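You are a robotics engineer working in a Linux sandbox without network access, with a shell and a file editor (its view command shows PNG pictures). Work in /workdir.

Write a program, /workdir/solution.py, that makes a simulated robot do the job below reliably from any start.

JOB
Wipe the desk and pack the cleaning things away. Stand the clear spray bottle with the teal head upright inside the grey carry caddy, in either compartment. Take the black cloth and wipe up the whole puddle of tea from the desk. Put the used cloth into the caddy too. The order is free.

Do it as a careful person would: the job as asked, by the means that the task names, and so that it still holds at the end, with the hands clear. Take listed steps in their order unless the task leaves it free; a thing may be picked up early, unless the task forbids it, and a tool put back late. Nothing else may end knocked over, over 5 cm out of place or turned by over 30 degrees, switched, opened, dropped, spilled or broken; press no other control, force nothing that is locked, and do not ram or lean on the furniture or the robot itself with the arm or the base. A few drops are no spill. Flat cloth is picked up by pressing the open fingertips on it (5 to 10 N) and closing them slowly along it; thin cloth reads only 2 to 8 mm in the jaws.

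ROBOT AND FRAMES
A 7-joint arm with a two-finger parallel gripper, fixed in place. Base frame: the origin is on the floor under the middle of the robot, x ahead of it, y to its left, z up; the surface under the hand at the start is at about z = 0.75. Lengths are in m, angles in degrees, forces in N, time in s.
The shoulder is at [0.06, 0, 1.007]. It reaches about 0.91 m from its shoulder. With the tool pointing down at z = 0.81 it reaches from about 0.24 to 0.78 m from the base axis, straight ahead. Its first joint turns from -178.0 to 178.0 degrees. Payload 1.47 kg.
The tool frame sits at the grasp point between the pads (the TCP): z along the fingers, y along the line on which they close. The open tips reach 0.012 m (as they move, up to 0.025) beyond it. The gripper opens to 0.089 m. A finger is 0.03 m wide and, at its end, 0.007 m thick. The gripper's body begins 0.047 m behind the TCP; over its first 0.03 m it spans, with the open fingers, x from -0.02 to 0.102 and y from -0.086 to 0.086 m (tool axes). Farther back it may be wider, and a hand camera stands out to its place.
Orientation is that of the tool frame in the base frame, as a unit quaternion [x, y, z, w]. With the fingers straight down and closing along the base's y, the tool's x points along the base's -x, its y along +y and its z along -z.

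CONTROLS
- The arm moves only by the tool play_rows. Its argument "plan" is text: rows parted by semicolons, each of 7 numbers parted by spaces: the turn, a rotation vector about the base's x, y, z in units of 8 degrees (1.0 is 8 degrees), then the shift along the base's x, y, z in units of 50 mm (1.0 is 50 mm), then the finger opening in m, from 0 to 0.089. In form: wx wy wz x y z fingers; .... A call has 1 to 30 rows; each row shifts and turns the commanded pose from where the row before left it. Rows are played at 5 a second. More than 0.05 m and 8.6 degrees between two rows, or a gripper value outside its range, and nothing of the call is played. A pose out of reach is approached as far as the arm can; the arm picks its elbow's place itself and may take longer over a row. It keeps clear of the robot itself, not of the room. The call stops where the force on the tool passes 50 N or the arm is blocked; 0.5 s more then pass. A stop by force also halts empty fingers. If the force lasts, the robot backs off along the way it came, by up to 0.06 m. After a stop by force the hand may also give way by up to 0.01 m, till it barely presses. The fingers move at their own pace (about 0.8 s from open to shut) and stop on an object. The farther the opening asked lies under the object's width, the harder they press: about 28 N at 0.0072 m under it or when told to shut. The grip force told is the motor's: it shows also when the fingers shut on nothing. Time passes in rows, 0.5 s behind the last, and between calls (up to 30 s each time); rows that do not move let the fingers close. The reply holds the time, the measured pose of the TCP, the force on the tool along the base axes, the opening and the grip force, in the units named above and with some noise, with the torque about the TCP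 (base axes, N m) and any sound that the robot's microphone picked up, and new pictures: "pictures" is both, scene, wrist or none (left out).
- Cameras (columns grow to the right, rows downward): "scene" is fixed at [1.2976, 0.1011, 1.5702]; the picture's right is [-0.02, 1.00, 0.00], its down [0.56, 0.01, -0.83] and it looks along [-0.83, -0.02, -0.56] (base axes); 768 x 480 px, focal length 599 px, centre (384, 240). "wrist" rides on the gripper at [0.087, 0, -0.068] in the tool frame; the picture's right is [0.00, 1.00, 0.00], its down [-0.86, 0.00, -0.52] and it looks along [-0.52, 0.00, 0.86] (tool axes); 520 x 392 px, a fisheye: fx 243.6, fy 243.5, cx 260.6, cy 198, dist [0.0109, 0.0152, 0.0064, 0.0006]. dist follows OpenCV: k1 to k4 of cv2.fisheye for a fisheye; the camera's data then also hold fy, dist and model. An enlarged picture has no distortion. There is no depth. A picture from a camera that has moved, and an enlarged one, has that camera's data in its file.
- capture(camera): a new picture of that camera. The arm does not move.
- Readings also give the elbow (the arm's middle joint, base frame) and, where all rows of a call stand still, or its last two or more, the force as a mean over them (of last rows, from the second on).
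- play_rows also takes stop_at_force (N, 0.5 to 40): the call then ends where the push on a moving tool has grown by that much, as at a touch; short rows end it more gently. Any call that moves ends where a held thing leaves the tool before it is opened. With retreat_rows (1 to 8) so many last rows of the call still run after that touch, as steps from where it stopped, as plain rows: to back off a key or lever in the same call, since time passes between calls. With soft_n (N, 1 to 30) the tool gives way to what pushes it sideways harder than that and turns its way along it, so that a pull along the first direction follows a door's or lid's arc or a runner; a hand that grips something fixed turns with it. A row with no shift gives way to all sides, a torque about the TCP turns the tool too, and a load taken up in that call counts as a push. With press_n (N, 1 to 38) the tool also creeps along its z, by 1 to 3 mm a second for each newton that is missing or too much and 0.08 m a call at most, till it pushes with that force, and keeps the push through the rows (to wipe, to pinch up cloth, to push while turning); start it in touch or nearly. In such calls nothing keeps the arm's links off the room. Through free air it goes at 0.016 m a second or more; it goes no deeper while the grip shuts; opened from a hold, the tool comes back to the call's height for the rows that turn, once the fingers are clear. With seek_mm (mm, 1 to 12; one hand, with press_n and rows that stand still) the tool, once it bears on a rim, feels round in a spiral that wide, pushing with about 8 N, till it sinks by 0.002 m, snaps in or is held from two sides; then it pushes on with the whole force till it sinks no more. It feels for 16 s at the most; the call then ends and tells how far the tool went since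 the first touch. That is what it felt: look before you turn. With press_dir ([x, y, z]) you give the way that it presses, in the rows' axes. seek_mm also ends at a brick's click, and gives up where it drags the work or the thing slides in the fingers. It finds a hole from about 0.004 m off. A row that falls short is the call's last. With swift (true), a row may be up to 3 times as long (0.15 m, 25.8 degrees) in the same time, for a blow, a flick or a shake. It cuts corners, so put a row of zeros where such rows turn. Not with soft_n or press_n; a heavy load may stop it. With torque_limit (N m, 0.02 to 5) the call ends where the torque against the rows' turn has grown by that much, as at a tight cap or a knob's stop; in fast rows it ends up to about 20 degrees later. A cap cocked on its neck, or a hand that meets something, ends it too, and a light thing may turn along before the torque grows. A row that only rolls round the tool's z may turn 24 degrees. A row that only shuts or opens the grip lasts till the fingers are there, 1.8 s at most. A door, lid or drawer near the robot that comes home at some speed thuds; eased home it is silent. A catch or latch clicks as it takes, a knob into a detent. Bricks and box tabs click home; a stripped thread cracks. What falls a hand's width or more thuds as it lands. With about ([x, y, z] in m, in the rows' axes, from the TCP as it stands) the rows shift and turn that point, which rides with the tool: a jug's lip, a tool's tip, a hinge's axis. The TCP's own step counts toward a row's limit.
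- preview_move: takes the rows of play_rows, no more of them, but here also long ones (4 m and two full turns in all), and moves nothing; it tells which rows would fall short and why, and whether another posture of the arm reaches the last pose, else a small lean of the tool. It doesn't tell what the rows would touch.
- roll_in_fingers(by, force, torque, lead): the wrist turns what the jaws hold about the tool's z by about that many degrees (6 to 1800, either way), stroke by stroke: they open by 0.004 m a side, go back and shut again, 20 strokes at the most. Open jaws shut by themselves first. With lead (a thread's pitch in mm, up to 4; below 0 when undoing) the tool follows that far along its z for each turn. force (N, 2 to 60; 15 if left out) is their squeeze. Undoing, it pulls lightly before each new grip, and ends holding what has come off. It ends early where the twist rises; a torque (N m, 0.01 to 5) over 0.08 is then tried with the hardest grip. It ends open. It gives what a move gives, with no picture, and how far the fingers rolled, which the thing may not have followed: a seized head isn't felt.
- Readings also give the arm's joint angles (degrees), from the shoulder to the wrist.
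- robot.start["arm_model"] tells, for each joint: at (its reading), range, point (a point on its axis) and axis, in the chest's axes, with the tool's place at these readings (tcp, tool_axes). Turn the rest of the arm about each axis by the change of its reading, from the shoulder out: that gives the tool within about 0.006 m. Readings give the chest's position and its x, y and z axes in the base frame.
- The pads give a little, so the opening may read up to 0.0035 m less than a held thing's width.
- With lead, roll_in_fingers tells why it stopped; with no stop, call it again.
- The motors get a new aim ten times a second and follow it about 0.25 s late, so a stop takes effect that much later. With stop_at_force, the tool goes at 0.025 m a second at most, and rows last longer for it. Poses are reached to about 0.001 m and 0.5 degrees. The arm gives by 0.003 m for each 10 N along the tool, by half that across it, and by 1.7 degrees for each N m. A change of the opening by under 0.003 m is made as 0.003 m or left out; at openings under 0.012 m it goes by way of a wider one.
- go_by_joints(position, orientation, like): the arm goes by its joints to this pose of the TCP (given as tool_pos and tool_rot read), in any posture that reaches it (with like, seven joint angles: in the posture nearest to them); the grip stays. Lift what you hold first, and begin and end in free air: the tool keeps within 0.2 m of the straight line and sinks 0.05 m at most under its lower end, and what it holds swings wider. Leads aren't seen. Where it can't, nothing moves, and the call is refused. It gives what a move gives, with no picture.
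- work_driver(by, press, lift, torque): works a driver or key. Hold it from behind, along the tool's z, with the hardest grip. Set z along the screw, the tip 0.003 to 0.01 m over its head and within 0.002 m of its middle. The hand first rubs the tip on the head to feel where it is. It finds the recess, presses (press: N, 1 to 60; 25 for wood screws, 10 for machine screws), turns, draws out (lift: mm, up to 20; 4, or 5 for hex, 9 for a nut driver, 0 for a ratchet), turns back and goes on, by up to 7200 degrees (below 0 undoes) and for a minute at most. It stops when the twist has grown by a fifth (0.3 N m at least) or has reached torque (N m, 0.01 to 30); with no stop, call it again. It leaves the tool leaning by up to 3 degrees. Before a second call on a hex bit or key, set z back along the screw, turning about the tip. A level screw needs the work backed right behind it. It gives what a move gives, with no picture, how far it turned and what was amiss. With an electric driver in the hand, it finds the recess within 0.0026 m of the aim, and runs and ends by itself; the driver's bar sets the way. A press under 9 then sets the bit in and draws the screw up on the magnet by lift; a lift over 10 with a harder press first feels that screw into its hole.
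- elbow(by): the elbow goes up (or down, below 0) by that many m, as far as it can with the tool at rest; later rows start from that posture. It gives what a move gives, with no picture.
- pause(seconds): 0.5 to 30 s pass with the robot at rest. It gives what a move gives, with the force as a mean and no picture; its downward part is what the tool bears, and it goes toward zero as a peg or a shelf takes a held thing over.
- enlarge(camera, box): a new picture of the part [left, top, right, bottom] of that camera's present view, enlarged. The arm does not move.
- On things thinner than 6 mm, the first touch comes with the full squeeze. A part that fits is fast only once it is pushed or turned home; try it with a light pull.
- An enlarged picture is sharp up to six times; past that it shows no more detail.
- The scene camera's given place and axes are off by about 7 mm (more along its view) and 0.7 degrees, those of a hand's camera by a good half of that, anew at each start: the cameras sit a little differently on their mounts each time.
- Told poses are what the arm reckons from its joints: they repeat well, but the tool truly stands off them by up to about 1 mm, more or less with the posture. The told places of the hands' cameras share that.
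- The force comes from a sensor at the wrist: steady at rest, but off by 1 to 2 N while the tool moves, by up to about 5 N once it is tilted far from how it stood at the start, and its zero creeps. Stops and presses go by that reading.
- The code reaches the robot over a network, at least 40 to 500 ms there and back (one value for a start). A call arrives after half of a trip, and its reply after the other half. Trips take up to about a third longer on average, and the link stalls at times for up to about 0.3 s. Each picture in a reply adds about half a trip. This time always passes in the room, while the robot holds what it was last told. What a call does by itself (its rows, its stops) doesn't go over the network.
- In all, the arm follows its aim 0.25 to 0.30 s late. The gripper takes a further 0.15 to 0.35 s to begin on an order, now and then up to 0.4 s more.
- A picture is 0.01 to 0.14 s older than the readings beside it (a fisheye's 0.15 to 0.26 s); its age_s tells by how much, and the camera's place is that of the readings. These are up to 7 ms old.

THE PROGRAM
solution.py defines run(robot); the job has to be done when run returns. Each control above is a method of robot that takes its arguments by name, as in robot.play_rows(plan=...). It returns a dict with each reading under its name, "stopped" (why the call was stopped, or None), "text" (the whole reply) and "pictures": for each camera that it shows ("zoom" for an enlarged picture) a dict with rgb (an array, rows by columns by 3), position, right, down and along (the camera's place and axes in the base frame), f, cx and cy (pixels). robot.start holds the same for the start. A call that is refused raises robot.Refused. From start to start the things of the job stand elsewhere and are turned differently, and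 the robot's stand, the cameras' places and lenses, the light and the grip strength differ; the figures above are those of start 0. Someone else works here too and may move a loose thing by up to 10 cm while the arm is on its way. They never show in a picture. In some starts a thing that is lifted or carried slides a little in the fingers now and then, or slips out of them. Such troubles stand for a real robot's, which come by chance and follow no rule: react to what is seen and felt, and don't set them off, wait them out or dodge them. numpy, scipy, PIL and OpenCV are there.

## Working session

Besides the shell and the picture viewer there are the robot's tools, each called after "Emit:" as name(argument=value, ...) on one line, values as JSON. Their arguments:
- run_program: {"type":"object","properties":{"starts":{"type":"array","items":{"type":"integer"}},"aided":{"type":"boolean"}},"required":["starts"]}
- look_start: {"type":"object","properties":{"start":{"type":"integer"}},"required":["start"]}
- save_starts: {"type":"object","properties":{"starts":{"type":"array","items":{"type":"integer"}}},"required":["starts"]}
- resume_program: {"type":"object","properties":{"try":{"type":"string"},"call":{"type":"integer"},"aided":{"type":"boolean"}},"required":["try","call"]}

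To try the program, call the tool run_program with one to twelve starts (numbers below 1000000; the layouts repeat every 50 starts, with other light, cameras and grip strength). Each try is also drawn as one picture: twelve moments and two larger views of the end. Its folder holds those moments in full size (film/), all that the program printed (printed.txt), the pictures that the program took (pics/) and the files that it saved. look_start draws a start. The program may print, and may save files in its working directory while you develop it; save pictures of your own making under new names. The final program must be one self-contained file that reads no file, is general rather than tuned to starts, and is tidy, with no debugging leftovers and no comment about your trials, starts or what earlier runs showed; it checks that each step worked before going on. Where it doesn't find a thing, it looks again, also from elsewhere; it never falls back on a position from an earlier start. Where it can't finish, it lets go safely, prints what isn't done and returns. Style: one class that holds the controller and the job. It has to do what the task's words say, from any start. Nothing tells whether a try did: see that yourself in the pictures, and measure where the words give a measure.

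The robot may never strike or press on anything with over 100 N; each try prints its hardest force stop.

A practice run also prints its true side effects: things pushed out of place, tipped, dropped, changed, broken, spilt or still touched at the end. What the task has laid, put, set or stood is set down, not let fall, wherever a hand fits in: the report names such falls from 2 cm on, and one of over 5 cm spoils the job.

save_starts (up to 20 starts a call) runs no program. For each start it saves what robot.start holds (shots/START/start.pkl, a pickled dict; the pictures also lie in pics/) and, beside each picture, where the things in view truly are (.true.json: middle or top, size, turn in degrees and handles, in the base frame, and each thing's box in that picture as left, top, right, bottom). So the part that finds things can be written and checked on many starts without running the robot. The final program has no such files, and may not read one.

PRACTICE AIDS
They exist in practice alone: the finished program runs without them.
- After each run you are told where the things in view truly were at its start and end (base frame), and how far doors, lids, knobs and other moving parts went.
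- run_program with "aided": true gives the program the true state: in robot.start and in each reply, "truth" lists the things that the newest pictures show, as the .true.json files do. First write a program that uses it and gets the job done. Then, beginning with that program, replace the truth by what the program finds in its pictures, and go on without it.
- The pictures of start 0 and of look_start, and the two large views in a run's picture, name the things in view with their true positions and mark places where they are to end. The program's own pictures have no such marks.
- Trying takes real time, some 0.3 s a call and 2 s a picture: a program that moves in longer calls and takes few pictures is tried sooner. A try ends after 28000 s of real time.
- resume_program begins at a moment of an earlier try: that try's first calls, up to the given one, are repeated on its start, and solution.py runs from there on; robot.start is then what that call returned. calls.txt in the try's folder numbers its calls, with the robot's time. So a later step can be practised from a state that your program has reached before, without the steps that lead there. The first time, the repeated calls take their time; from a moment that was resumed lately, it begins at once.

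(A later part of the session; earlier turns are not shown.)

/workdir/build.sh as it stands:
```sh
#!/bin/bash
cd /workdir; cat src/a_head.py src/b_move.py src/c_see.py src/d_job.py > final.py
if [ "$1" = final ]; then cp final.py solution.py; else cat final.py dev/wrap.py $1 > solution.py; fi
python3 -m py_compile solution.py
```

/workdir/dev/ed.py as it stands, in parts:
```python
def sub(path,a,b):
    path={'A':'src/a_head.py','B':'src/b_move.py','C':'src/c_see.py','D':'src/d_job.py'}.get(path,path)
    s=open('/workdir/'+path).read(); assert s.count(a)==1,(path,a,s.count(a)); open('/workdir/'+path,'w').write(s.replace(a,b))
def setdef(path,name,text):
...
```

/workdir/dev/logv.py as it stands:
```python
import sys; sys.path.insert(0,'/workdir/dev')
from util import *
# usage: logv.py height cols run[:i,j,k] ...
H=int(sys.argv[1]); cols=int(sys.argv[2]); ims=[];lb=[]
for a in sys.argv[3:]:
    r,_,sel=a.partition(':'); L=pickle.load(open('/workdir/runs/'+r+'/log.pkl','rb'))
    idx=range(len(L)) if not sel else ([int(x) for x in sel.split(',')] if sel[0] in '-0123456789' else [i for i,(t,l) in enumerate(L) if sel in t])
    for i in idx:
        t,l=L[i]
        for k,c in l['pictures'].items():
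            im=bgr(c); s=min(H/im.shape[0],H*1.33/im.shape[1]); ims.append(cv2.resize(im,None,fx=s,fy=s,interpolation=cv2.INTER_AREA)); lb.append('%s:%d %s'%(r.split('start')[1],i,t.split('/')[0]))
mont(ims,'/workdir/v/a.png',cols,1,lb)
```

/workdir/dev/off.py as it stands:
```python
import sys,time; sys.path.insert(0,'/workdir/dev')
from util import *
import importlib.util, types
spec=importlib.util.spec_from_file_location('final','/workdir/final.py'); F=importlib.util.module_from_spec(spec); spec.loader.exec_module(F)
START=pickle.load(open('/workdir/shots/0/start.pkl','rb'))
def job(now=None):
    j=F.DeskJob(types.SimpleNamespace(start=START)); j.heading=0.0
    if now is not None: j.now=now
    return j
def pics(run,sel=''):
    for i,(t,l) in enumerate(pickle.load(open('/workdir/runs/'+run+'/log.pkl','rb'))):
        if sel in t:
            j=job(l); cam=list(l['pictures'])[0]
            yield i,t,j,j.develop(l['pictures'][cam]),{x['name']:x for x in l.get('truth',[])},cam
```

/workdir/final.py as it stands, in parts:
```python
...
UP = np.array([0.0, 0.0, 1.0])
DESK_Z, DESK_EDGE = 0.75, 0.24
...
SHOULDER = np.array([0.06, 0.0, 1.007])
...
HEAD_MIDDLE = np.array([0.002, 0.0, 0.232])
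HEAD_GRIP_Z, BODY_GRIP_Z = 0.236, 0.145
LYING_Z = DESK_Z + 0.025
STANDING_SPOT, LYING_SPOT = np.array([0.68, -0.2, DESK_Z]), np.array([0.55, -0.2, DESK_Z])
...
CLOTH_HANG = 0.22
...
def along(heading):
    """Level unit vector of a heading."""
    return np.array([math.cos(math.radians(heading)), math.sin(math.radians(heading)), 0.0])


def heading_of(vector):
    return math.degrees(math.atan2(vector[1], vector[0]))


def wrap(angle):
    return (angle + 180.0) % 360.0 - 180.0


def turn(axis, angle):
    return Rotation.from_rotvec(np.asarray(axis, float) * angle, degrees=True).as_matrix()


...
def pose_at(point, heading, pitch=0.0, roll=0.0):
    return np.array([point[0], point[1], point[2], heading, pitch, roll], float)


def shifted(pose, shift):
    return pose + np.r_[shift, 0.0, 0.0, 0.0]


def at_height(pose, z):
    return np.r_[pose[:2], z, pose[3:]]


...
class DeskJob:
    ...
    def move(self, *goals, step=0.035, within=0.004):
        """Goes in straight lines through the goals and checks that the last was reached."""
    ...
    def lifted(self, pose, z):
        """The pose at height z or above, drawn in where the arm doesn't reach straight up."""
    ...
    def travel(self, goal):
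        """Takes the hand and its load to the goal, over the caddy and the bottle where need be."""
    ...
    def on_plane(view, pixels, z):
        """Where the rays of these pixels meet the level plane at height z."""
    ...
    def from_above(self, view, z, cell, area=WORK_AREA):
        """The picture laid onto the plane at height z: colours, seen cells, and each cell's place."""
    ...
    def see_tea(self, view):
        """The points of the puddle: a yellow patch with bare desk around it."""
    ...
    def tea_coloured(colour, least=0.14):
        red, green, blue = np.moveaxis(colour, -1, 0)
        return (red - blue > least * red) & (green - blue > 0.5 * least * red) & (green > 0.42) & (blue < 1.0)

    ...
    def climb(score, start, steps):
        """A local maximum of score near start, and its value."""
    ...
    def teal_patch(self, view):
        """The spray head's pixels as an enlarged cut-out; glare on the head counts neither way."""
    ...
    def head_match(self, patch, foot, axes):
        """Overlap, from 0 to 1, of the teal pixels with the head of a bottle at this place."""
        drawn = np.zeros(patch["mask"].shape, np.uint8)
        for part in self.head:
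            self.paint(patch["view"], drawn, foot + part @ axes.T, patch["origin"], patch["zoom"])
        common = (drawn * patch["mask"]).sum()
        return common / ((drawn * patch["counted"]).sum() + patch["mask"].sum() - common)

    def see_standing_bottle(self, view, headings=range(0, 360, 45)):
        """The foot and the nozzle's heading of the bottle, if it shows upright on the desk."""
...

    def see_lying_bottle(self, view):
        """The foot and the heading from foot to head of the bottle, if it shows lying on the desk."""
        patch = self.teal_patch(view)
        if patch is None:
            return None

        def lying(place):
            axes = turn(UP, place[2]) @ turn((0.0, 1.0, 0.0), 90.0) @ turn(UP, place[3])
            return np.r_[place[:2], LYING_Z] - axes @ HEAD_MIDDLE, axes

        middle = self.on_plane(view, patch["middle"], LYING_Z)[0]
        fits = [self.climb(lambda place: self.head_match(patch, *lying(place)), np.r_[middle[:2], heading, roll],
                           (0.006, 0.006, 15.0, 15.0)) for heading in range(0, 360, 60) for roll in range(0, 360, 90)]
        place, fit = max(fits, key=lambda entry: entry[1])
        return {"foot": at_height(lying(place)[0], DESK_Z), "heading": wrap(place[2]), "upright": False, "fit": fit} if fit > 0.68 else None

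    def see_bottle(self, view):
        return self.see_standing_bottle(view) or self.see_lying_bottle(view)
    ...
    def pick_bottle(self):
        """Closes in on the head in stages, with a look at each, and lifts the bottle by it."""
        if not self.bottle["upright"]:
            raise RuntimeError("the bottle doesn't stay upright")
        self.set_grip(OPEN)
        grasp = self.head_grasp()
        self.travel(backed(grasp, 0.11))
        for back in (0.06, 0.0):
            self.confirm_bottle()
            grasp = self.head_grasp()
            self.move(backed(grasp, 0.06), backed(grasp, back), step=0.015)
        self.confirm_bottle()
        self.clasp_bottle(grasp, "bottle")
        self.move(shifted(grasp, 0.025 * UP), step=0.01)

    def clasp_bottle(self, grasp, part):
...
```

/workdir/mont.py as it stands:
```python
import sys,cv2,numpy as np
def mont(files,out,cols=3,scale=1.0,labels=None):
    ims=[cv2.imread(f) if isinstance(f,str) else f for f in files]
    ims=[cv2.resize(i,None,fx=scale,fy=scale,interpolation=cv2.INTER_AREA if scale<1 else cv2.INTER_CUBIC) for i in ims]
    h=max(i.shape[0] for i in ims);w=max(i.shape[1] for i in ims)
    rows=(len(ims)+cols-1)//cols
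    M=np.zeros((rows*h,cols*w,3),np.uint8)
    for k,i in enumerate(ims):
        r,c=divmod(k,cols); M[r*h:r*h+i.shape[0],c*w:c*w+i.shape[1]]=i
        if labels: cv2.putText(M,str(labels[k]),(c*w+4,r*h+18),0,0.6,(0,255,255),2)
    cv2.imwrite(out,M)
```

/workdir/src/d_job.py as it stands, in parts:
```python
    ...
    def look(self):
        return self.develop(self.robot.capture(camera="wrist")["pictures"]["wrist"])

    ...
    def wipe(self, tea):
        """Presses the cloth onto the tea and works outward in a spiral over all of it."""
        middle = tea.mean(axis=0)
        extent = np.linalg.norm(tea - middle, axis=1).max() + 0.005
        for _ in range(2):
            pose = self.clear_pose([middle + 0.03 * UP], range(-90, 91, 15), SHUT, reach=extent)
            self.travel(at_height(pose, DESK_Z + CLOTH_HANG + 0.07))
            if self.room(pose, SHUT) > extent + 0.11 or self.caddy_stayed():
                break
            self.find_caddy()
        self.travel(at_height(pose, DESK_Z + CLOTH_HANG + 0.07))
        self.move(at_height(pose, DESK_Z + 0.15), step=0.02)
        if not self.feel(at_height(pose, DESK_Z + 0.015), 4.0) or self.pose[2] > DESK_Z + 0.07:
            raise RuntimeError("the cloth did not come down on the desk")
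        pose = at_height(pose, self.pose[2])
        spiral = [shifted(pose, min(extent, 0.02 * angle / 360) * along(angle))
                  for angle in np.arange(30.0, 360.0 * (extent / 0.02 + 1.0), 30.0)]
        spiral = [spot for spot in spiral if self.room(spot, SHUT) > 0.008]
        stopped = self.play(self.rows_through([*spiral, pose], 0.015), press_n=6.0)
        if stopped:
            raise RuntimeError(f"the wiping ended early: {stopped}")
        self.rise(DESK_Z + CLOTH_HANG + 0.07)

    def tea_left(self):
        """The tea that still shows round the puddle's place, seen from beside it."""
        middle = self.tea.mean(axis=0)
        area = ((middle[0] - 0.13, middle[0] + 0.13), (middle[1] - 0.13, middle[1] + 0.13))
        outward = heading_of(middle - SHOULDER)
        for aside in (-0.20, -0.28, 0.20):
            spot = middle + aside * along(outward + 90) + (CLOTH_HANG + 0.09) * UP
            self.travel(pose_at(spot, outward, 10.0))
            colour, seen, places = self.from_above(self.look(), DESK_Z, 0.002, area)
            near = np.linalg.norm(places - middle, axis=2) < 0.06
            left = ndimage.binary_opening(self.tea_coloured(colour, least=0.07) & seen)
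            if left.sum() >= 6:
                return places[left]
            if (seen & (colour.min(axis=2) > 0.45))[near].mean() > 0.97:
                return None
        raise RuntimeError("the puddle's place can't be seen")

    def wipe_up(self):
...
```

View /workdir/runs/015_start22/film.png

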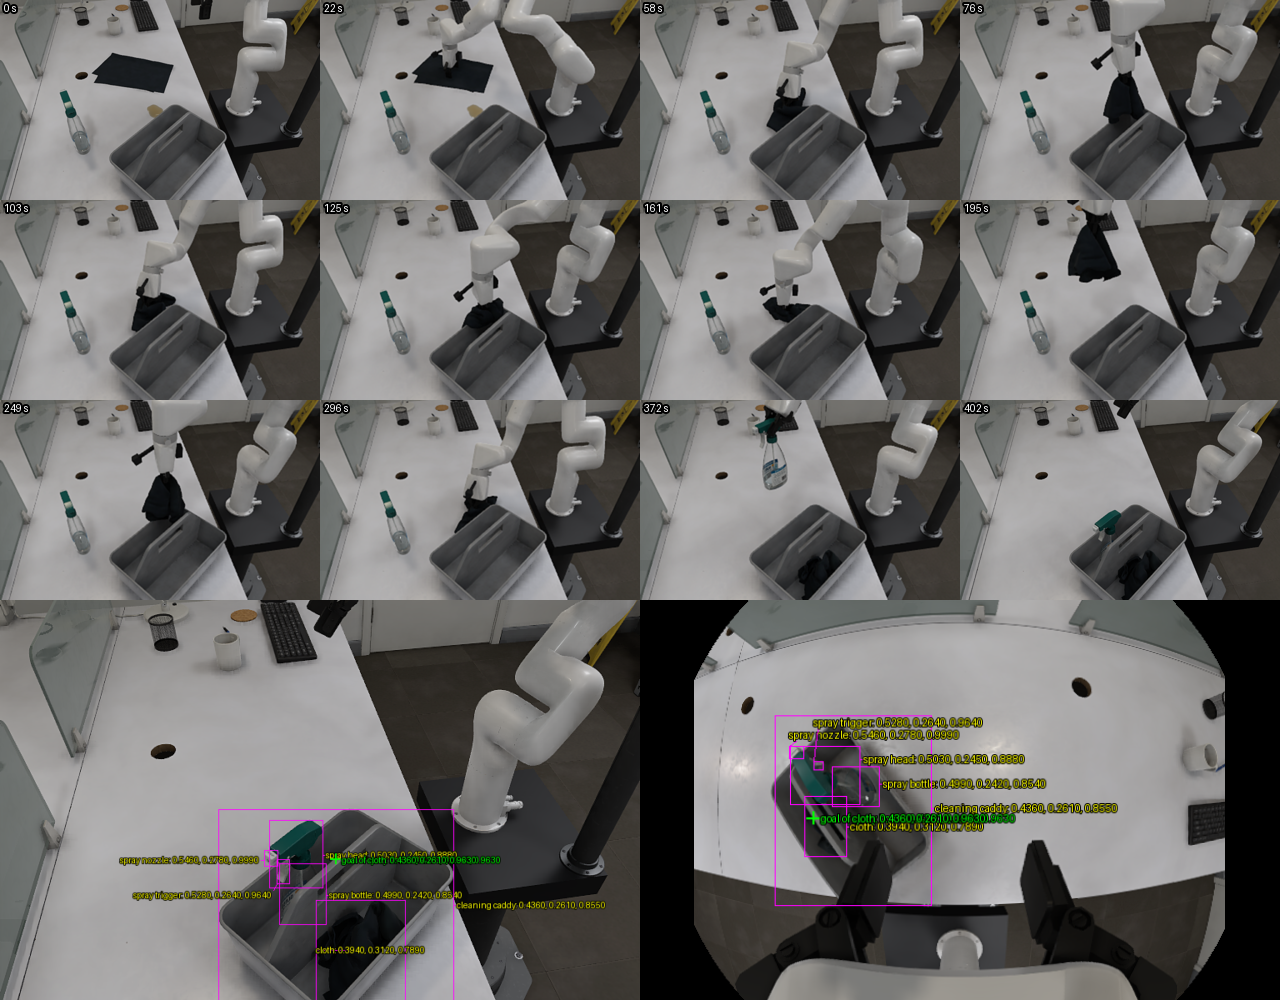

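```bash
cd /workdir; python3 dev/logv.py 600 2 015_start22:0,4,7,13; cat dev/teav.py; cat dev/util.py
```

```text
import sys,glob; sys.path.insert(0,'/workdir/dev')
from off import *
ims=[];lb=[]
for a in sys.argv[1:]:
    r,_,n=a.partition(':'); L=list(pics(r)); tea=L[0][2].see_tea(L[0][3]); m=tea.mean(0)
    area=((m[0]-.13,m[0]+.13),(m[1]-.13,m[1]+.13))
    for i,t,j,v,tr,cam in (L[:1] if n else [])+[x for x in L if 'tea_left' in x[1]][:int(n or 1)]:
        c,s,p=j.from_above(v,0.75,0.0013,area)
        im=np.clip((c[::-1,::-1,::-1]-0.55)*400,0,255).astype(np.uint8).copy()
        k=(j.tea_coloured(c,0.07)&s)[::-1,::-1].astype(np.uint8)
        cv2.drawContours(im,cv2.findContours(k,cv2.RETR_LIST,cv2.CHAIN_APPROX_NONE)[0],-1,(0,0,255),1)
        ims.append(im); lb.append('%s:%d'%(r[9:],i))
mont(ims,'/workdir/v/a.png',7,1,lb)
import sys,pickle,json,glob,cv2,numpy as np,math
sys.path.insert(0,'/workdir'); sys.path.insert(0,'/workdir/dev')
from base import *
from mont import mont
def rays(c,uv):
    uv=np.atleast_2d(np.asarray(uv,float)); x=(uv[:,0]-c['cx'])/c['f']; y=(uv[:,1]-c['cy'])/c.get('fy',c['f'])
    if c.get('model')=='fisheye':
        rd=np.hypot(x,y)+1e-12; th=rd.copy(); k=c['dist']
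        for _ in range(8):
            t2=th*th; th=rd/(1+t2*(k[0]+t2*(k[1]+t2*(k[2]+t2*k[3]))))
        x,y,z=x/rd*np.sin(th),y/rd*np.sin(th),np.cos(th)
    else: z=np.ones_like(x)
    d=np.outer(x,c['right'])+np.outer(y,c['down'])+np.outer(z,c['along'])
    return d/np.linalg.norm(d,axis=1)[:,None]
def bgr(c): return cv2.cvtColor(c['rgb'],cv2.COLOR_RGB2BGR)
def plane_view(c,o,ex,ey,w,h,res):
    X,Y=np.meshgrid(np.arange(w)*res,np.arange(h)*res)
    P=np.asarray(o)+X.reshape(-1,1)*np.asarray(ex)+Y.reshape(-1,1)*np.asarray(ey)
    uv=project(c,P).astype(np.float32).reshape(h,w,2)
    return cv2.remap(bgr(c),uv[...,0],uv[...,1],cv2.INTER_LINEAR)
def loadpic(stem):
    c=json.load(open(stem+'.json'))
    for k in ('position','right','down','along','dist'):
        if k in c: c[k]=np.array(c[k])
    c['rgb']=cv2.cvtColor(cv2.imread(stem+'.png'),cv2.COLOR_BGR2RGB); return c
```

View /workdir/v/a.png

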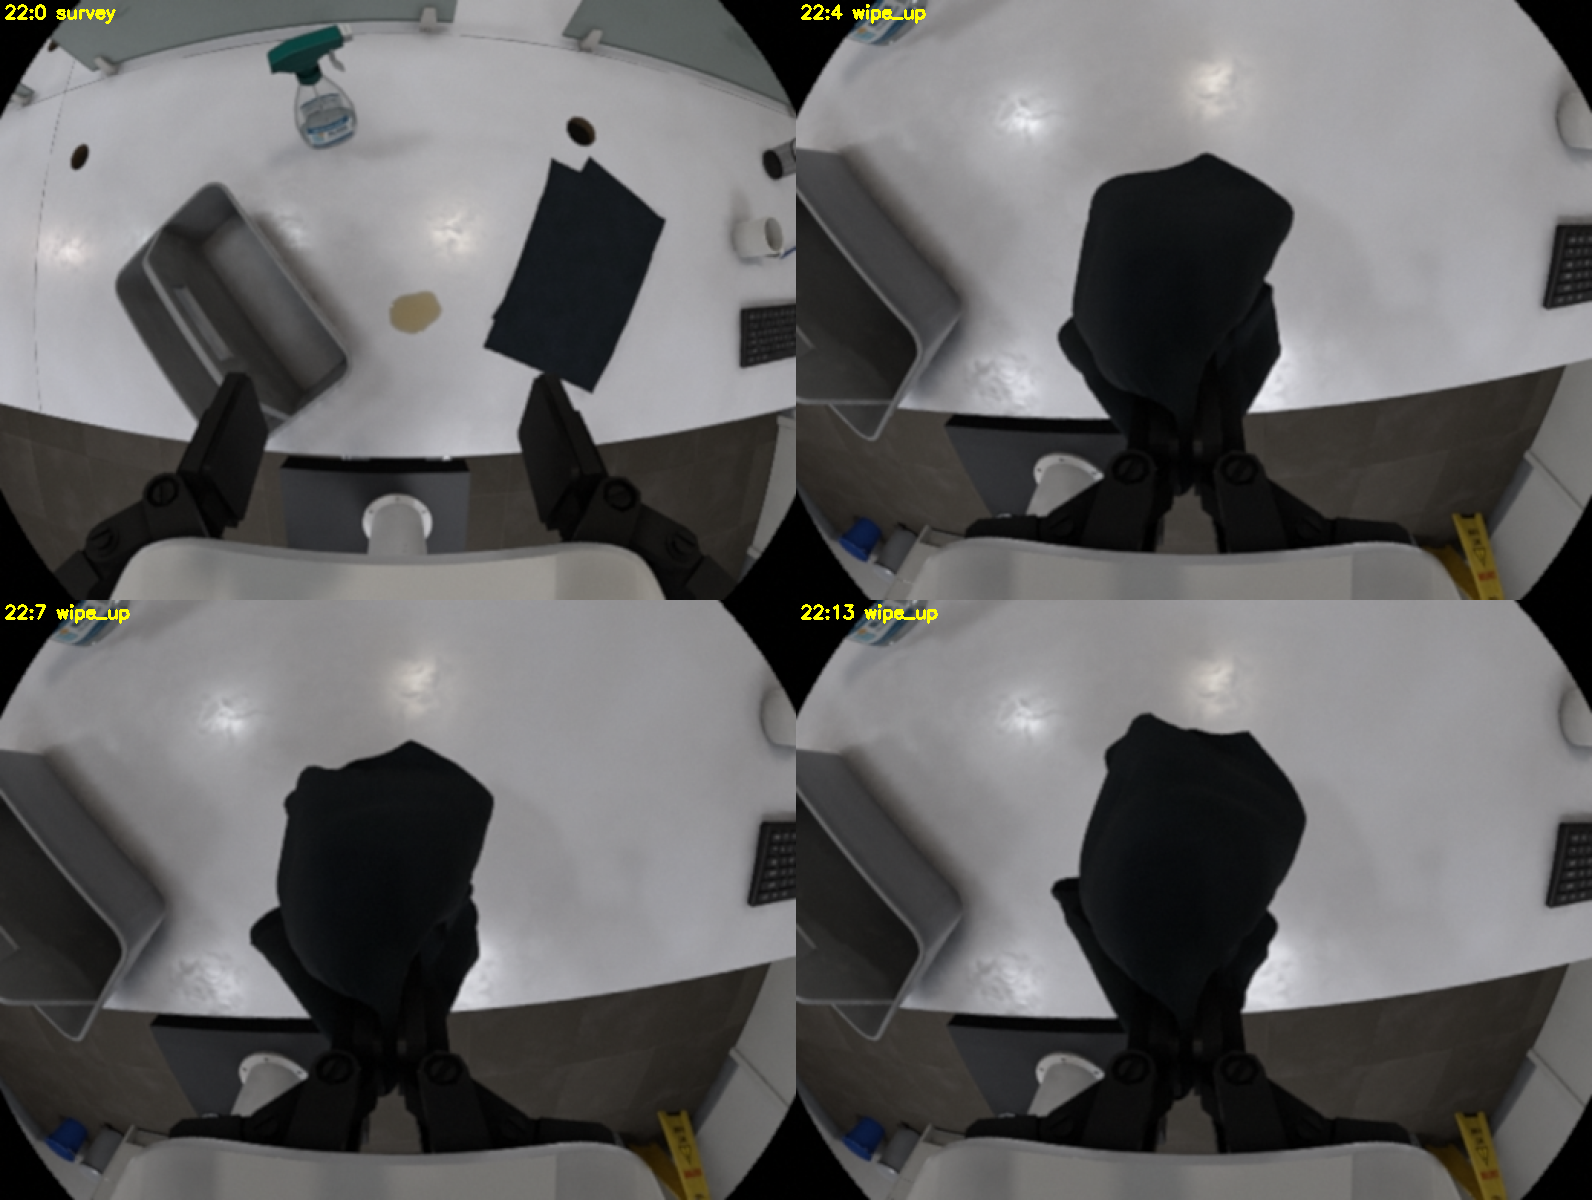

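```bash
cd /workdir; cat dev/off.py dev/stat.py; python3 dev/stat.py 015; cat > dev/teastat.py <<'E'
import sys,glob,os; sys.path.insert(0,'/workdir/dev')
from off import *
from scipy import ndimage, spatial
for d in sorted(glob.glob('/workdir/runs/01[125]_*')):
    r=os.path.basename(d); L=list(pics(r)); j=L[0][2]; tea=j.see_tea(L[0][3]); m=tea.mean(0)
    area=((m[0]-.13,m[0]+.13),(m[1]-.13,m[1]+.13))
    c,s,p=j.from_above(L[0][3],0.75,0.002,area)
    dist=spatial.cKDTree(tea[:,:2]).query(p[...,:2])[0]
    col=np.median(c[dist<0.002],axis=0)
    out='%-16s tea %s rb %.2f gb %.2f |'%(r[4:],np.round(col,2),(col[0]-col[2])/col[0],(col[1]-col[2])/col[0])
    i,t,j,v,tr,cam=[x for x in L if 'tea_left' in x[1]][0]
    c,s,p=j.from_above(v,0.75,0.002,area)
    R,G,B=np.moveaxis(c,-1,0)
    q=np.minimum((R-B)/R,2*(G-B)/R)*(G>0.42)*(B<1.0)*s
    q=ndimage.grey_opening(q,size=3)
    out+=' '.join('%.3f'%q[dist<x].max() for x in (0.01,0.03,0.05,0.2))
    out+=' | noB '+'%.3f'%ndimage.grey_opening(np.minimum((R-B)/R,2*(G-B)/R)*(G>0.42)*s,size=3)[dist<0.03].max()
    print(out)
E
python3 dev/teastat.py
```

```text
import sys,time; sys.path.insert(0,'/workdir/dev')
from util import *
import importlib.util, types
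spec=importlib.util.spec_from_file_location('final','/workdir/final.py'); F=importlib.util.module_from_spec(spec); spec.loader.exec_module(F)
START=pickle.load(open('/workdir/shots/0/start.pkl','rb'))
def job(now=None):
    j=F.DeskJob(types.SimpleNamespace(start=START)); j.heading=0.0
    if now is not None: j.now=now
    return j
def pics(run,sel=''):
    for i,(t,l) in enumerate(pickle.load(open('/workdir/runs/'+run+'/log.pkl','rb'))):
        if sel in t:
            j=job(l); cam=list(l['pictures'])[0]
            yield i,t,j,j.develop(l['pictures'][cam]),{x['name']:x for x in l.get('truth',[])},cam
import sys,re,glob,numpy as np
for pre in sys.argv[1:]:
  for r in sorted(glob.glob('/workdir/runs/%s*/trace.txt'%pre),key=lambda s:int(re.findall(r'start(\d+)',s)[0])):
    L=open(r).read().splitlines(); Q=[];E=[];o=[];out=[];np_=0;FF=[0]
    for l in L:
        m=re.search(r'^\S+ (\S*) (\{.*\})? ?(\S+) (\S+) (\S+) (\S+) (\S+) (\S+) F (\[.*?\]) o (\S+) (\S+) T .* q (\[.*\]) elz ([\d.]+)(.*)',l)
        if not m: continue
        t=m[1]; Q.append(eval(m[12])); E.append(float(m[13])); f=eval(m[9])
        if 'pinch/set_grip' in t: np_+=1
        if 'pinch/rise' in t or 'lower_cloth/feel' in t: o.append('%.1f/%.0f'%(float(m[10])*1e3,float(m[11])))
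        if 'lower_cloth/feel' in t: out.append('cl z%s p%s r%s%s'%(m[5],m[7],m[8],' TOUCH' if 'stopped' in l else ''))
        if 'lower_bottle/feel' in t: out.append('bt z%s'%m[5])
        if 'wipe/feel' in t: out.append('w%s'%m[5])
        if not m[2]: FF.append(np.hypot(*f[:2]))
        if m[14].strip() and 'feel' not in t: out.append('['+t.split('/')[-2]+':'+m[14].strip()[:45]+']')
    Q=np.array(Q); print(r.split('/')[-2][9:],'q',np.abs(Q).max(0)[[0,2,3,4,6]],'elz',min(E),'pin',np_,' '.join(o),' '.join(out[:8]),'Fxy %.1f'%max(FF))
20 q [ 41  31 136  40 111] elz 1.15 pin 1 3.1/28 3.1/28 w0.785 cl z0.860 p-0 r10 bt z0.991 Fxy 0.6
21 q [ 94 111 159  65 101] elz 1.1 pin 1 4.0/3 4.0/2 w0.787 cl z0.859 p0 r10 bt z0.990 Fxy 0.6
22 q [ 98 114 153  44 103] elz 1.11 pin 1 4.0/3 4.0/3 w0.787 w0.899 w0.786 w0.901 w0.784 w0.898 w0.783 w0.897 Fxy 1.1
23 q [103 166 140  82  89] elz 1.14 pin 1 6.4/8 6.1/7 w0.778 cl z0.860 p0 r-10 [travel:stopped in row 5: the held thing left the too] bt z0.993 Fxy 1.7
24 q [120 130 127  63  88] elz 1.08 pin 1 6.8/13 5.2/27 w0.784 cl z0.860 p0 r-10 bt z0.991 Fxy 1.0
25 q [110 160 141  77 103] elz 1.16 pin 1 4.1/4 4.1/4 w0.783 cl z0.860 p0 r-10 bt z0.990 Fxy 1.1
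26 q [ 80  53 145  58 112] elz 1.11 pin 1 4.4/27 4.4/27 w0.785 cl z0.970 p15 r-25 bt z0.990 Fxy 0.8
27 q [117 128 132  50  87] elz 1.12 pin 1 4.8/26 4.8/26 w0.781 cl z0.860 p-0 r10 bt z0.991 Fxy 0.9
28 q [108 152 142  70 102] elz 1.16 pin 1 4.7/22 4.5/22 w0.784 cl z0.860 p0 r-10 bt z0.991 Fxy 0.7
29 q [116 122 134  57  93] elz 1.08 pin 1 6.4/10 6.0/10 w0.783 cl z0.861 p-0 r10 bt z0.991 Fxy 1.7
30 q [133 171 156  70 100] elz 1.11 pin 1 4.8/28 4.8/28 w0.787 cl z0.861 p-0 r10 bt z0.990 Fxy 1.6
31 q [ 29  47 144  70  99] elz 1.11 pin 1 4.4/28 4.4/28 w0.783 cl z0.860 p0 r10 bt z0.990 Fxy 4.0
start102         tea [0.83 0.75 0.59] rb 0.28 gb 0.19 |-0.000 0.001 0.011 0.023 | noB 0.001
start103         tea [0.77 0.7  0.54] rb 0.30 gb 0.20 |0.006 0.008 0.008 0.013 | noB 0.008
start105         tea [0.82 0.75 0.59] rb 0.28 gb 0.19 |-0.000 -0.000 -0.000 0.009 | noB 0.001
start106         tea [0.82 0.74 0.58] rb 0.30 gb 0.20 |-0.000 0.003 0.005 0.024 | noB 0.003
start109         tea [0.8  0.73 0.57] rb 0.29 gb 0.19 |-0.000 -0.000 0.003 0.007 | noB 0.005
start111         tea [0.81 0.74 0.57] rb 0.30 gb 0.21 |-0.000 -0.000 -0.000 0.011 | noB 0.002
start112         tea [0.76 0.69 0.53] rb 0.31 gb 0.21 |0.005 0.009 0.013 0.053 | noB 0.009
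start114         tea [0.82 0.75 0.58] rb 0.29 gb 0.21 |-0.000 -0.000 0.001 0.044 | noB -0.000
start115         tea [0.79 0.72 0.56] rb 0.29 gb 0.20 |-0.000 0.005 0.016 0.020 | noB 0.005
start116         tea [0.81 0.74 0.57] rb 0.29 gb 0.20 |-0.000 -0.000 -0.000 0.009 | noB 0.004
start117         tea [0.82 0.74 0.58] rb 0.29 gb 0.20 |0.000 0.000 0.000 0.010 | noB 0.005
start119         tea [0.79 0.72 0.56] rb 0.30 gb 0.20 |-0.000 -0.000 -0.000 0.019 | noB 0.003
start1000        tea [0.81 0.73 0.56] rb 0.31 gb 0.21 |-0.000 -0.000 -0.000 0.019 | noB -0.004
start100001      tea [0.8  0.73 0.56] rb 0.30 gb 0.20 |-0.000 -0.000 -0.000 0.019 | noB -0.001
start10010       tea [0.82 0.74 0.58] rb 0.29 gb 0.19 |-0.000 -0.000 0.001 0.028 | noB -0.000
start20013       tea [0.81 0.74 0.57] rb 0.30 gb 0.21 |-0.000 0.001 0.008 0.023 | noB 0.002
start2004        tea [0.8  0.73 0.57] rb 0.29 gb 0.20 |-0.000 -0.000 -0.000 0.022 | noB 0.003
start250008      tea [0.74 0.67 0.52] rb 0.30 gb 0.21 |0.002 0.002 0.016 0.046 | noB 0.002
start500012      tea [0.79 0.72 0.55] rb 0.30 gb 0.21 |0.002 0.013 0.013 0.042 | noB 0.013
start50018       tea [0.8  0.73 0.56] rb 0.30 gb 0.21 |-0.000 0.000 -0.000 0.024 | noB -0.000
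start5007        tea [0.8  0.73 0.57] rb 0.29 gb 0.20 |0.003 0.003 0.003 0.016 | noB 0.003
start750017      tea [0.79 0.72 0.56] rb 0.30 gb 0.21 |-0.000 -0.000 -0.000 0.016 | noB -0.001
start999956      tea [0.81 0.74 0.57] rb 0.29 gb 0.20 |-0.000 0.001 0.004 0.019 | noB 0.003
start999964      tea [0.79 0.72 0.55] rb 0.30 gb 0.21 |-0.000 -0.000 -0.000 0.041 | noB 0.000
start20          tea [0.81 0.74 0.57] rb 0.29 gb 0.20 |-0.000 -0.000 0.006 0.019 | noB -0.001
start21          tea [0.77 0.7  0.54] rb 0.30 gb 0.20 |0.000 0.017 0.018 0.041 | noB 0.017
start22          tea [0.74 0.67 0.51] rb 0.31 gb 0.21 |0.009 0.013 0.020 0.075 | noB 0.013
start23          tea [0.82 0.74 0.57] rb 0.31 gb 0.22 |-0.000 -0.000 -0.000 0.014 | noB -0.003
start24          tea [0.81 0.73 0.58] rb 0.28 gb 0.19 |0.010 0.010 0.013 0.013 | noB 0.010
start25          tea [0.79 0.72 0.56] rb 0.29 gb 0.20 |-0.000 -0.000 0.001 0.005 | noB 0.005
start26          tea [0.8  0.73 0.56] rb 0.30 gb 0.20 |-0.000 -0.000 -0.000 0.019 | noB 0.000
start27          tea [0.78 0.71 0.54] rb 0.31 gb 0.22 |0.012 0.012 0.012 0.012 | noB 0.012
start28          tea [0.8  0.72 0.56] rb 0.30 gb 0.21 |-0.000 0.002 0.010 0.017 | noB 0.008
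start29          tea [0.81 0.74 0.57] rb 0.30 gb 0.21 |0.012 0.014 0.014 0.028 | noB 0.014
start30          tea [0.76 0.69 0.54] rb 0.29 gb 0.20 |0.005 0.015 0.025 0.036 | noB 0.015
start31          tea [0.82 0.75 0.58] rb 0.30 gb 0.20 |-0.000 -0.000 -0.000 0.021 | noB -0.000
```

```bash
cd /workdir; cat dev/ed.py; grep -n "" runs/014_start157/calls.txt | sed -n '48,66p' | cut -c1-140; cd dev; cat > /tmp/e.py <<'E'
from ed import *
sub('D','''        near = np.linalg.norm(places - middle, axis=2) < 0.06
''','''        near = np.linalg.norm(places - middle, axis=2) < 0.06
''') if False else None
setdef('D','tea_left','''    def tea_left(self):
        """The tea that still shows at the puddle's place or close round it, seen from beside it."""
        middle = self.tea.mean(axis=0)
        area = ((middle[0] - 0.13, middle[0] + 0.13), (middle[1] - 0.13, middle[1] + 0.13))
        outward = heading_of(middle - SHOULDER)
        for aside in (-0.20, -0.28, 0.20):
            spot = middle + aside * along(outward + 90) + (CLOTH_HANG + 0.09) * UP
            self.travel(pose_at(spot, outward, 10.0))
            colour, seen, places = self.from_above(self.look(), DESK_Z, 0.002, area)
            distance = spatial.cKDTree(self.tea).query(places)[0]
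            left = ndimage.binary_opening(self.tea_coloured(colour, least=0.09) & seen & (distance < 0.035))
            if left.sum() >= 6:
                return places[left]
            if (seen & (colour.min(axis=2) > 0.45))[distance < 0.02].mean() > 0.97:
                return None
        raise RuntimeError("the puddle's place can't be seen")
''')
sub('D','press_n=6.0)','press_n=6.0, press_dir=[0.0, 0.0, -1.0])')
E
python3 /tmp/e.py 2>&1 || PYTHONPATH=. python3 /tmp/e.py; grep -n "press_dir\|least=0.09" ../src/d_job.py
```

```text
def sub(path,a,b):
    path={'A':'src/a_head.py','B':'src/b_move.py','C':'src/c_see.py','D':'src/d_job.py'}.get(path,path)
    s=open('/workdir/'+path).read(); assert s.count(a)==1,(path,a,s.count(a)); open('/workdir/'+path,'w').write(s.replace(a,b))
def setdef(path,name,text):
    import re
    path={'A':'src/a_head.py','B':'src/b_move.py','C':'src/c_see.py','D':'src/d_job.py'}.get(path,path)
    s=open('/workdir/'+path).read()
    m=re.search(r'(    @\w+\n)?    def %s\(.*?(?=\n\n    (?:def |@|# ---)|\n\n\ndef |\n?\Z)'%name,s,re.S); assert m,name
    if text: s=s[:m.start()]+text.rstrip('\n')+s[m.end():]
    else: s=s[:m.start()].rstrip('\n')+s[m.end():]
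    open('/workdir/'+path,'w').write(s)
48:48 150.9 s play_rows
49:49 152.3 s play_rows
50:50 154.7 s play_rows
51:51 155.2 s capture
52:52 156.4 s capture
53:53 160.1 s play_rows
54:54 160.5 s capture
55:55 164.1 s play_rows
56:56 167.9 s play_rows
57:57 168.3 s capture
58:58 171.9 s play_rows
59:59 173.9 s play_rows
60:60 177.1 s play_rows
61:61 181.5 s play_rows
62:62 183.2 s play_rows
63:63 186.6 s play_rows
64:64 191.0 s play_rows
65:65 194.6 s play_rows
66:66 195.0 s capture
Traceback (most recent call last):
  File "/tmp/e.py", line 1, in <module>
    from ed import *
ModuleNotFoundError: No module named 'ed'
165:        stopped = self.play(self.rows_through([*spiral, pose], 0.015), press_n=6.0, press_dir=[0.0, 0.0, -1.0])
180:            left = ndimage.binary_opening(self.tea_coloured(colour, least=0.09) & seen & (distance < 0.035))
```

```bash
cd /workdir; export PYTHONPATH=/workdir/dev; cat > /tmp/e.py <<'E'
from ed import *
sub('A','LYING_Z = DESK_Z + 0.025','LYING_Z, LYING_TILT = DESK_Z + 0.015, 95.0')
sub('C','turn((0.0, 1.0, 0.0), 90.0) @','turn((0.0, 1.0, 0.0), LYING_TILT) @')
setdef('C','see_lying_bottle','''    def see_lying_bottle(self, view):
        """The foot, the heading from foot to head and the nozzle's direction, if the bottle shows lying on its side."""
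        patch = self.teal_patch(view)
        if patch is None:
            return None

        def lying(place, roll):
            axes = turn(UP, place[2]) @ turn((0.0, 1.0, 0.0), LYING_TILT) @ turn(UP, roll)
            return np.r_[place[:2], LYING_Z] - axes @ HEAD_MIDDLE, axes

        middle = self.on_plane(view, patch["middle"], LYING_Z)[0]
        fits = [(*self.climb(lambda place: self.head_match(patch, *lying(place, roll)), np.r_[middle[:2], heading],
                             (0.006, 0.006, 15.0)), roll) for heading in range(0, 360, 45) for roll in (-90.0, 90.0)]
        place, fit, roll = max(fits, key=lambda entry: entry[1])
        foot, axes = lying(place, roll)
        return {"foot": at_height(foot, DESK_Z), "heading": wrap(place[2]), "upright": False, "nozzle": axes[:, 0], "fit": fit} if fit > 0.68 else None
''')
E
python3 /tmp/e.py; ./build.sh; cat > dev/lying.py <<'E'
import sys,glob,os; sys.path.insert(0,'/workdir/dev')
from off import *
for r in sys.argv[1:]:
    for i,t,j,v,tr,cam in pics(r,'find_bottle'):
        b=tr.get('spray bottle')
        s=j.see_standing_bottle(v); l=j.see_lying_bottle(v)
        f=lambda b:None if b is None else '%s %.0f fit %.2f'%(np.round((b['foot']+(0 if b['upright'] else 0.0996)*F.along(b['heading']))[:2],3),b['heading'],b['fit'])
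        print(r,i,'S',f(s),'L',f(l),'T',b and (b['centre'],b['yaw'],b['tilt']),np.round(v['position'],2))
E
python3 dev/lying.py 014_start157 014_start163 014_start151 014_start153
```

```text
Traceback (most recent call last):
  File "/workdir/dev/lying.py", line 2, in <module>
    from off import *
  File "/workdir/dev/off.py", line 2, in <module>
    from util import *
  File "/workdir/dev/util.py", line 1, in <module>
    import sys,pickle,json,glob,cv2,numpy as np,math
ModuleNotFoundError: No module named 'cv2'
```

```bash
cd /workdir; python3 dev/lying.py 014_start157 014_start163 014_start151 014_start153
```

```text
014_start157 9 S [0.815 0.117] -72 fit 0.93 L None T ([0.814, 0.119, 0.85], -71.0, 0) [0.62 0.09 1.3 ]
014_start157 15 S None L [0.781 0.216] -29 fit 0.82 T ([0.78, 0.215, 0.777], 61.0, 95) [0.46 0.   1.35]
014_start157 16 S None L [0.782 0.217] -30 fit 0.94 T ([0.78, 0.215, 0.777], 61.0, 95) [0.85 0.14 1.1 ]
014_start157 19 S None L [0.785 0.217] -29 fit 0.80 T ([0.784, 0.216, 0.777], 62.0, 95) [ 0.46 -0.    1.35]
014_start157 20 S None L [0.785 0.217] -29 fit 0.94 T ([0.784, 0.216, 0.777], 62.0, 95) [0.85 0.14 1.1 ]
014_start157 23 S None L [0.769 0.24 ] -36 fit 0.82 T ([0.765, 0.237, 0.777], 57.0, 95) [ 0.46 -0.    1.35]
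014_start157 24 S None L [0.766 0.239] -34 fit 0.94 T ([0.765, 0.237, 0.777], 57.0, 95) [0.85 0.15 1.1 ]
014_start157 25 S None L [ 0.475 -0.171] -20 fit 0.80 T ([0.477, -0.177, 0.777], 72.0, 95) [ 0.63 -0.23  1.1 ]
014_start157 26 S None L None T ([0.477, -0.177, 0.777], 72.0, 95) [ 0.59 -0.21  1.1 ]
014_start157 27 S None L [ 0.476 -0.178] -19 fit 0.85 T ([0.477, -0.177, 0.777], 72.0, 95) [ 0.46 -0.    1.35]
014_start157 28 S [ 0.715 -0.212] 71 fit 0.93 L None T ([0.714, -0.21, 0.85], 71.0, 0) [ 0.49 -0.14  1.3 ]
014_start157 38 S [0.534 0.503] 104 fit 0.96 L None T ([0.532, 0.502, 0.854], 105.0, 0) [0.39 0.36 1.3 ]
014_start163 9 S [0.771 0.019] -70 fit 0.92 L None T ([0.764, 0.019, 0.85], -71.0, 0) [0.57 0.02 1.3 ]
014_start163 15 S None L [0.857 0.062] 18 fit 0.81 T ([0.846, 0.07, 0.777], -76.0, 95) [0.46 0.   1.35]
014_start163 16 S None L [0.854 0.07 ] 14 fit 0.91 T ([0.846, 0.07, 0.777], -76.0, 95) [0.87 0.09 1.1 ]
014_start163 19 S None L [0.856 0.063] 17 fit 0.71 T ([0.843, 0.066, 0.777], -75.0, 95) [0.46 0.   1.35]
014_start163 20 S None L [0.851 0.065] 16 fit 0.91 T ([0.843, 0.066, 0.777], -75.0, 95) [0.87 0.09 1.1 ]
014_start163 23 S None L [0.859 0.052] 22 fit 0.71 T ([0.84, 0.06, 0.777], -74.0, 95) [0.46 0.   1.35]
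014_start163 24 S None L [0.847 0.058] 17 fit 0.91 T ([0.84, 0.06, 0.777], -74.0, 95) [0.87 0.09 1.1 ]
014_start163 27 S None L [0.848 0.055] 18 fit 0.72 T ([0.838, 0.055, 0.777], -72.0, 95) [0.46 0.   1.35]
014_start163 28 S None L [0.846 0.053] 18 fit 0.93 T ([0.838, 0.055, 0.777], -72.0, 95) [0.88 0.09 1.1 ]
014_start151 16 S [0.82 0.07] -70 fit 0.93 L None T ([0.814, 0.069, 0.85], -71.0, 0) [0.63 0.05 1.3 ]
014_start151 22 S [0.614 0.253] -148 fit 0.81 L None T ([0.569, 0.3, 0.853], 41.0, 30) [ 0.46 -0.    1.35]
014_start151 28 S [0.618 0.254] -139 fit 0.78 L None T ([0.569, 0.301, 0.853], 43.0, 30) [0.44 0.17 1.3 ]
014_start151 34 S [0.619 0.254] -138 fit 0.78 L None T ([0.569, 0.301, 0.852], 44.0, 30) [0.44 0.17 1.3 ]
014_start151 40 S [0.621 0.255] -137 fit 0.78 L None T ([0.569, 0.301, 0.852], 45.0, 30) [0.44 0.17 1.3 ]
014_start153 9 S [0.761 0.073] -70 fit 0.92 L None T ([0.764, 0.069, 0.85], -71.0, 0) [0.56 0.05 1.3 ]
014_start153 15 S None L [ 0.594 -0.086] -105 fit 0.85 T ([0.596, -0.092, 0.777], -14.0, 95) [ 0.46 -0.    1.35]
014_start153 16 S None L [ 0.597 -0.086] -105 fit 0.95 T ([0.596, -0.092, 0.777], -14.0, 95) [ 0.55 -0.21  1.1 ]
014_start153 17 S None L None T ([0.438, -0.093, 1.097], 72.0, 25) [ 0.49 -0.14  1.3 ]
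014_start153 18 S None L None T ([0.375, 0.026, 1.158], 91.0, 30) [ 0.46 -0.    1.35]
014_start153 19 S None L None T ([0.308, 0.266, 1.158], 136.0, 31) [0.39 0.31 1.35]
014_start153 20 S None L None T ([0.346, -0.229, 1.157], 45.0, 30) [ 0.39 -0.31  1.35]
014_start153 21 S None L None T ([0.561, 0.029, 1.15], 89.0, 15) [0.59 0.   1.36]
014_start153 24 S None L None T ([0.454, -0.099, 1.092], 72.0, 17) [ 0.49 -0.14  1.3 ]
014_start153 25 S None L None T ([0.384, 0.029, 1.154], 89.0, 24) [0.46 0.   1.35]
014_start153 26 S None L None T ([0.313, 0.272, 1.155], 134.0, 26) [0.39 0.31 1.35]
014_start153 27 S None L None T ([0.359, -0.241, 1.151], 45.0, 21) [ 0.39 -0.31  1.35]
014_start153 28 S None L None T ([0.579, 0.03, 1.147], 88.0, 6) [0.59 0.   1.36]
014_start153 31 S None L None T ([0.388, 0.399, 0.822], -44.0, 64) [ 0.49 -0.14  1.3 ]
014_start153 32 S [0.456 0.539] -179 fit 0.98 L [0.536 0.286] 139 fit 0.79 T ([0.388, 0.399, 0.822], -44.0, 64) [0.46 0.68 1.1 ]
014_start153 35 S None L [0.41  0.415] 48 fit 0.73 T ([0.388, 0.399, 0.822], -44.0, 64) [0.34 0.38 1.3 ]
014_start153 36 S None L None T ([0.388, 0.399, 0.822], -44.0, 64) [0.49 0.51 1.1 ]
014_start153 37 S None L [0.386 0.519] 51 fit 0.85 T ([0.388, 0.399, 0.822], -44.0, 64) [ 0.46 -0.    1.35]
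```

```bash
cd /workdir/dev; cat > e.py <<'E'
from ed import *
sub('D','''        self.move(shifted(grasp, 0.025 * UP), step=0.01)
''','''        self.move(shifted(grasp, 0.025 * UP), self.lifted(grasp, grasp[2] + 0.08), step=0.015, within=0.012)
''')
E
python3 e.py; cd ..; ./build.sh
```

```text
(no output)
```

Emit:
run_program(starts=[23,73,123,173,72,122])

```text
start 23: the program ran to its end; ended at 163 s after 64 calls; force stops 0; side effects: none; picture: runs/016_start23/film.png
truly, at the start (base frame, m): spray bottle middle [0.814, 0.069, 0.85], turned -71.0 degrees; cleaning caddy middle [0.388, 0.322, 0.855], turned -105.0 degrees; cloth middle [0.571, -0.386, 0.752], its own corners [[0.441, -0.19, 0.751], [0.49, -0.204, 0.751], [0.795, -0.411, 0.751], [0.781, -0.328, 0.751]], 54% lying open
truly, at the end (base frame, m): spray bottle middle [0.441, 0.313, 0.854], turned 72.0 degrees; cleaning caddy middle [0.388, 0.322, 0.855], turned -105.0 degrees; cloth middle [0.326, 0.333, 0.788], its own corners [[0.283, 0.352, 0.755], [0.315, 0.349, 0.758], [0.292, 0.389, 0.755], [0.286, 0.354, 0.755]], 11% lying open; spray head middle [0.443, 0.317, 0.888], turned 72.0 degrees; spray nozzle middle [0.459, 0.369, 0.999], turned to 0.0 degrees (shut 0.0, open 90.0)
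truly, parts that move: spray nozzle turns from 0 (shut) to 90 (open) degrees: 0 at the start, 0 to 0 on the way, 0 at the end; spray trigger turns from 0 (shut) to 19 (open) degrees: -0 at the start, -0 to -0 on the way, -0 at the end
Done.

start 73: the program ran to its end; ended at 162 s after 67 calls; force stops 0; side effects: none; picture: runs/016_start73/film.png
truly, at the start (base frame, m): spray bottle middle [0.814, 0.069, 0.85], turned -71.0 degrees; cleaning caddy middle [0.388, 0.322, 0.855], turned -105.0 degrees; cloth middle [0.571, -0.386, 0.752], its own corners [[0.441, -0.19, 0.751], [0.49, -0.204, 0.751], [0.795, -0.411, 0.751], [0.781, -0.328, 0.751]], 54% lying open
truly, at the end (base frame, m): spray bottle middle [0.436, 0.314, 0.854], turned 74.0 degrees; cleaning caddy middle [0.388, 0.322, 0.855], turned -105.0 degrees; cloth middle [0.314, 0.334, 0.79], its own corners [[0.274, 0.327, 0.758], [0.31, 0.309, 0.757], [0.314, 0.384, 0.755], [0.297, 0.329, 0.755]], 10% lying open; spray head middle [0.438, 0.319, 0.888], turned 74.0 degrees; spray nozzle middle [0.453, 0.371, 0.999], turned to 0.0 degrees (shut 0.0, open 90.0)
truly, parts that move: spray nozzle turns from 0 (shut) to 90 (open) degrees: 0 at the start, 0 to 0 on the way, 0 at the end; spray trigger turns from 0 (shut) to 19 (open) degrees: -0 at the start, -0 to -0 on the way, -0 at the end
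Done.

start 123: the program ran to its end; ended at 166 s after 63 calls; force stops 0; side effects: none; picture: runs/016_start123/film.png
truly, at the start (base frame, m): spray bottle middle [0.814, 0.069, 0.85], turned -71.0 degrees; cleaning caddy middle [0.388, 0.322, 0.855], turned -105.0 degrees; cloth middle [0.571, -0.385, 0.752], its own corners [[0.441, -0.19, 0.751], [0.49, -0.204, 0.751], [0.795, -0.41, 0.751], [0.781, -0.328, 0.751]], 54% lying open
truly, at the end (base frame, m): spray bottle middle [0.436, 0.301, 0.854], turned 74.0 degrees; cleaning caddy middle [0.388, 0.322, 0.855], turned -105.0 degrees; cloth middle [0.316, 0.331, 0.792], its own corners [[0.29, 0.305, 0.758], [0.316, 0.317, 0.757], [0.334, 0.344, 0.755], [0.305, 0.343, 0.755]], 10% lying open; spray head middle [0.437, 0.306, 0.888], turned 74.0 degrees; spray nozzle middle [0.452, 0.358, 0.999], turned to 0.0 degrees (shut 0.0, open 90.0); spray trigger middle [0.446, 0.336, 0.964], turned to -0.0 degrees (shut 0.0, open 19.0)
truly, parts that move: spray nozzle turns from 0 (shut) to 90 (open) degrees: 0 at the start, 0 to 0 on the way, 0 at the end; spray trigger turns from 0 (shut) to 19 (open) degrees: -0 at the start, -0 to -0 on the way, -0 at the end
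Done.

start 173: the program ran to its end; ended at 158 s after 66 calls; force stops 0; side effects: none; picture: runs/016_start173/film.png
truly, at the start (base frame, m): spray bottle middle [0.814, 0.069, 0.85], turned -71.0 degrees; cleaning caddy middle [0.388, 0.322, 0.855], turned -105.0 degrees; cloth middle [0.571, -0.385, 0.752], its own corners [[0.441, -0.19, 0.751], [0.49, -0.204, 0.751], [0.795, -0.41, 0.751], [0.781, -0.328, 0.751]], 54% lying open
truly, at the end (base frame, m): spray bottle middle [0.439, 0.311, 0.854], turned 73.0 degrees; cleaning caddy middle [0.388, 0.322, 0.855], turned -105.0 degrees; cloth middle [0.328, 0.336, 0.787], its own corners [[0.274, 0.326, 0.755], [0.311, 0.309, 0.755], [0.305, 0.354, 0.755], [0.306, 0.335, 0.757]], 12% lying open; spray head middle [0.441, 0.316, 0.888], turned 73.0 degrees; spray nozzle middle [0.456, 0.368, 0.999], turned to 0.0 degrees (shut 0.0, open 90.0)
truly, parts that move: spray nozzle turns from 0 (shut) to 90 (open) degrees: 0 at the start, 0 to 0 on the way, 0 at the end; spray trigger turns from 0 (shut) to 19 (open) degrees: -0 at the start, -0 to -0 on the way, -0 at the end
Done.

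start 72: the program ran to its end; ended at 193 s after 83 calls; force stops 0; side effects: none; picture: runs/016_start72/film.png
truly, at the start (base frame, m): spray bottle middle [0.764, 0.119, 0.85], turned -71.0 degrees; cleaning caddy middle [0.436, 0.261, 0.855], turned -141.0 degrees; cloth middle [0.521, -0.336, 0.752], its own corners [[0.391, -0.14, 0.751], [0.44, -0.154, 0.751], [0.745, -0.361, 0.751], [0.731, -0.278, 0.751]], 54% lying open
truly, at the end (base frame, m): spray bottle middle [0.5, 0.24, 0.854], turned 39.0 degrees; cleaning caddy middle [0.436, 0.261, 0.855], turned -141.0 degrees; cloth middle [0.386, 0.307, 0.788], its own corners [[0.343, 0.328, 0.757], [0.347, 0.318, 0.759], [0.387, 0.339, 0.755], [0.378, 0.316, 0.755]], 10% lying open; spray head middle [0.504, 0.243, 0.888], turned 39.0 degrees; spray nozzle middle [0.546, 0.278, 0.999], turned to 0.0 degrees (shut 0.0, open 90.0); spray trigger middle [0.528, 0.263, 0.964], turned to -0.0 degrees (shut 0.0, open 19.0)
truly, parts that move: spray nozzle turns from 0 (shut) to 90 (open) degrees: 0 at the start, 0 to 0 on the way, 0 at the end; spray trigger turns from 0 (shut) to 19 (open) degrees: -0 at the start, -0 to -0 on the way, -0 at the end
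pack_bottle: the bottle slipped out of the fingers
Done.

start 122: the program ran to its end; ended at 158 s after 69 calls; force stops 0; side effects: none; picture: runs/016_start122/film.png
truly, at the start (base frame, m): spray bottle middle [0.764, 0.119, 0.85], turned -71.0 degrees; cleaning caddy middle [0.436, 0.261, 0.855], turned -141.0 degrees; cloth middle [0.521, -0.336, 0.752], its own corners [[0.391, -0.14, 0.751], [0.44, -0.154, 0.751], [0.745, -0.361, 0.751], [0.731, -0.278, 0.751]], 54% lying open
truly, at the end (base frame, m): spray bottle middle [0.498, 0.249, 0.854], turned 38.0 degrees; cleaning caddy middle [0.436, 0.261, 0.855], turned -141.0 degrees; cloth middle [0.387, 0.31, 0.792], its own corners [[0.345, 0.33, 0.755], [0.347, 0.332, 0.794], [0.393, 0.326, 0.755], [0.362, 0.346, 0.77]], 10% lying open; spray head middle [0.502, 0.252, 0.888], turned 38.0 degrees; spray nozzle middle [0.544, 0.285, 0.999], turned to 0.0 degrees (shut 0.0, open 90.0); spray trigger middle [0.526, 0.271, 0.964], turned to -0.0 degrees (shut 0.0, open 19.0)
truly, parts that move: spray nozzle turns from 0 (shut) to 90 (open) degrees: 0 at the start, 0 to 0 on the way, 0 at the end; spray trigger turns from 0 (shut) to 19 (open) degrees: -0 at the start, -0 to -0 on the way, -0 at the end
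Done.
```

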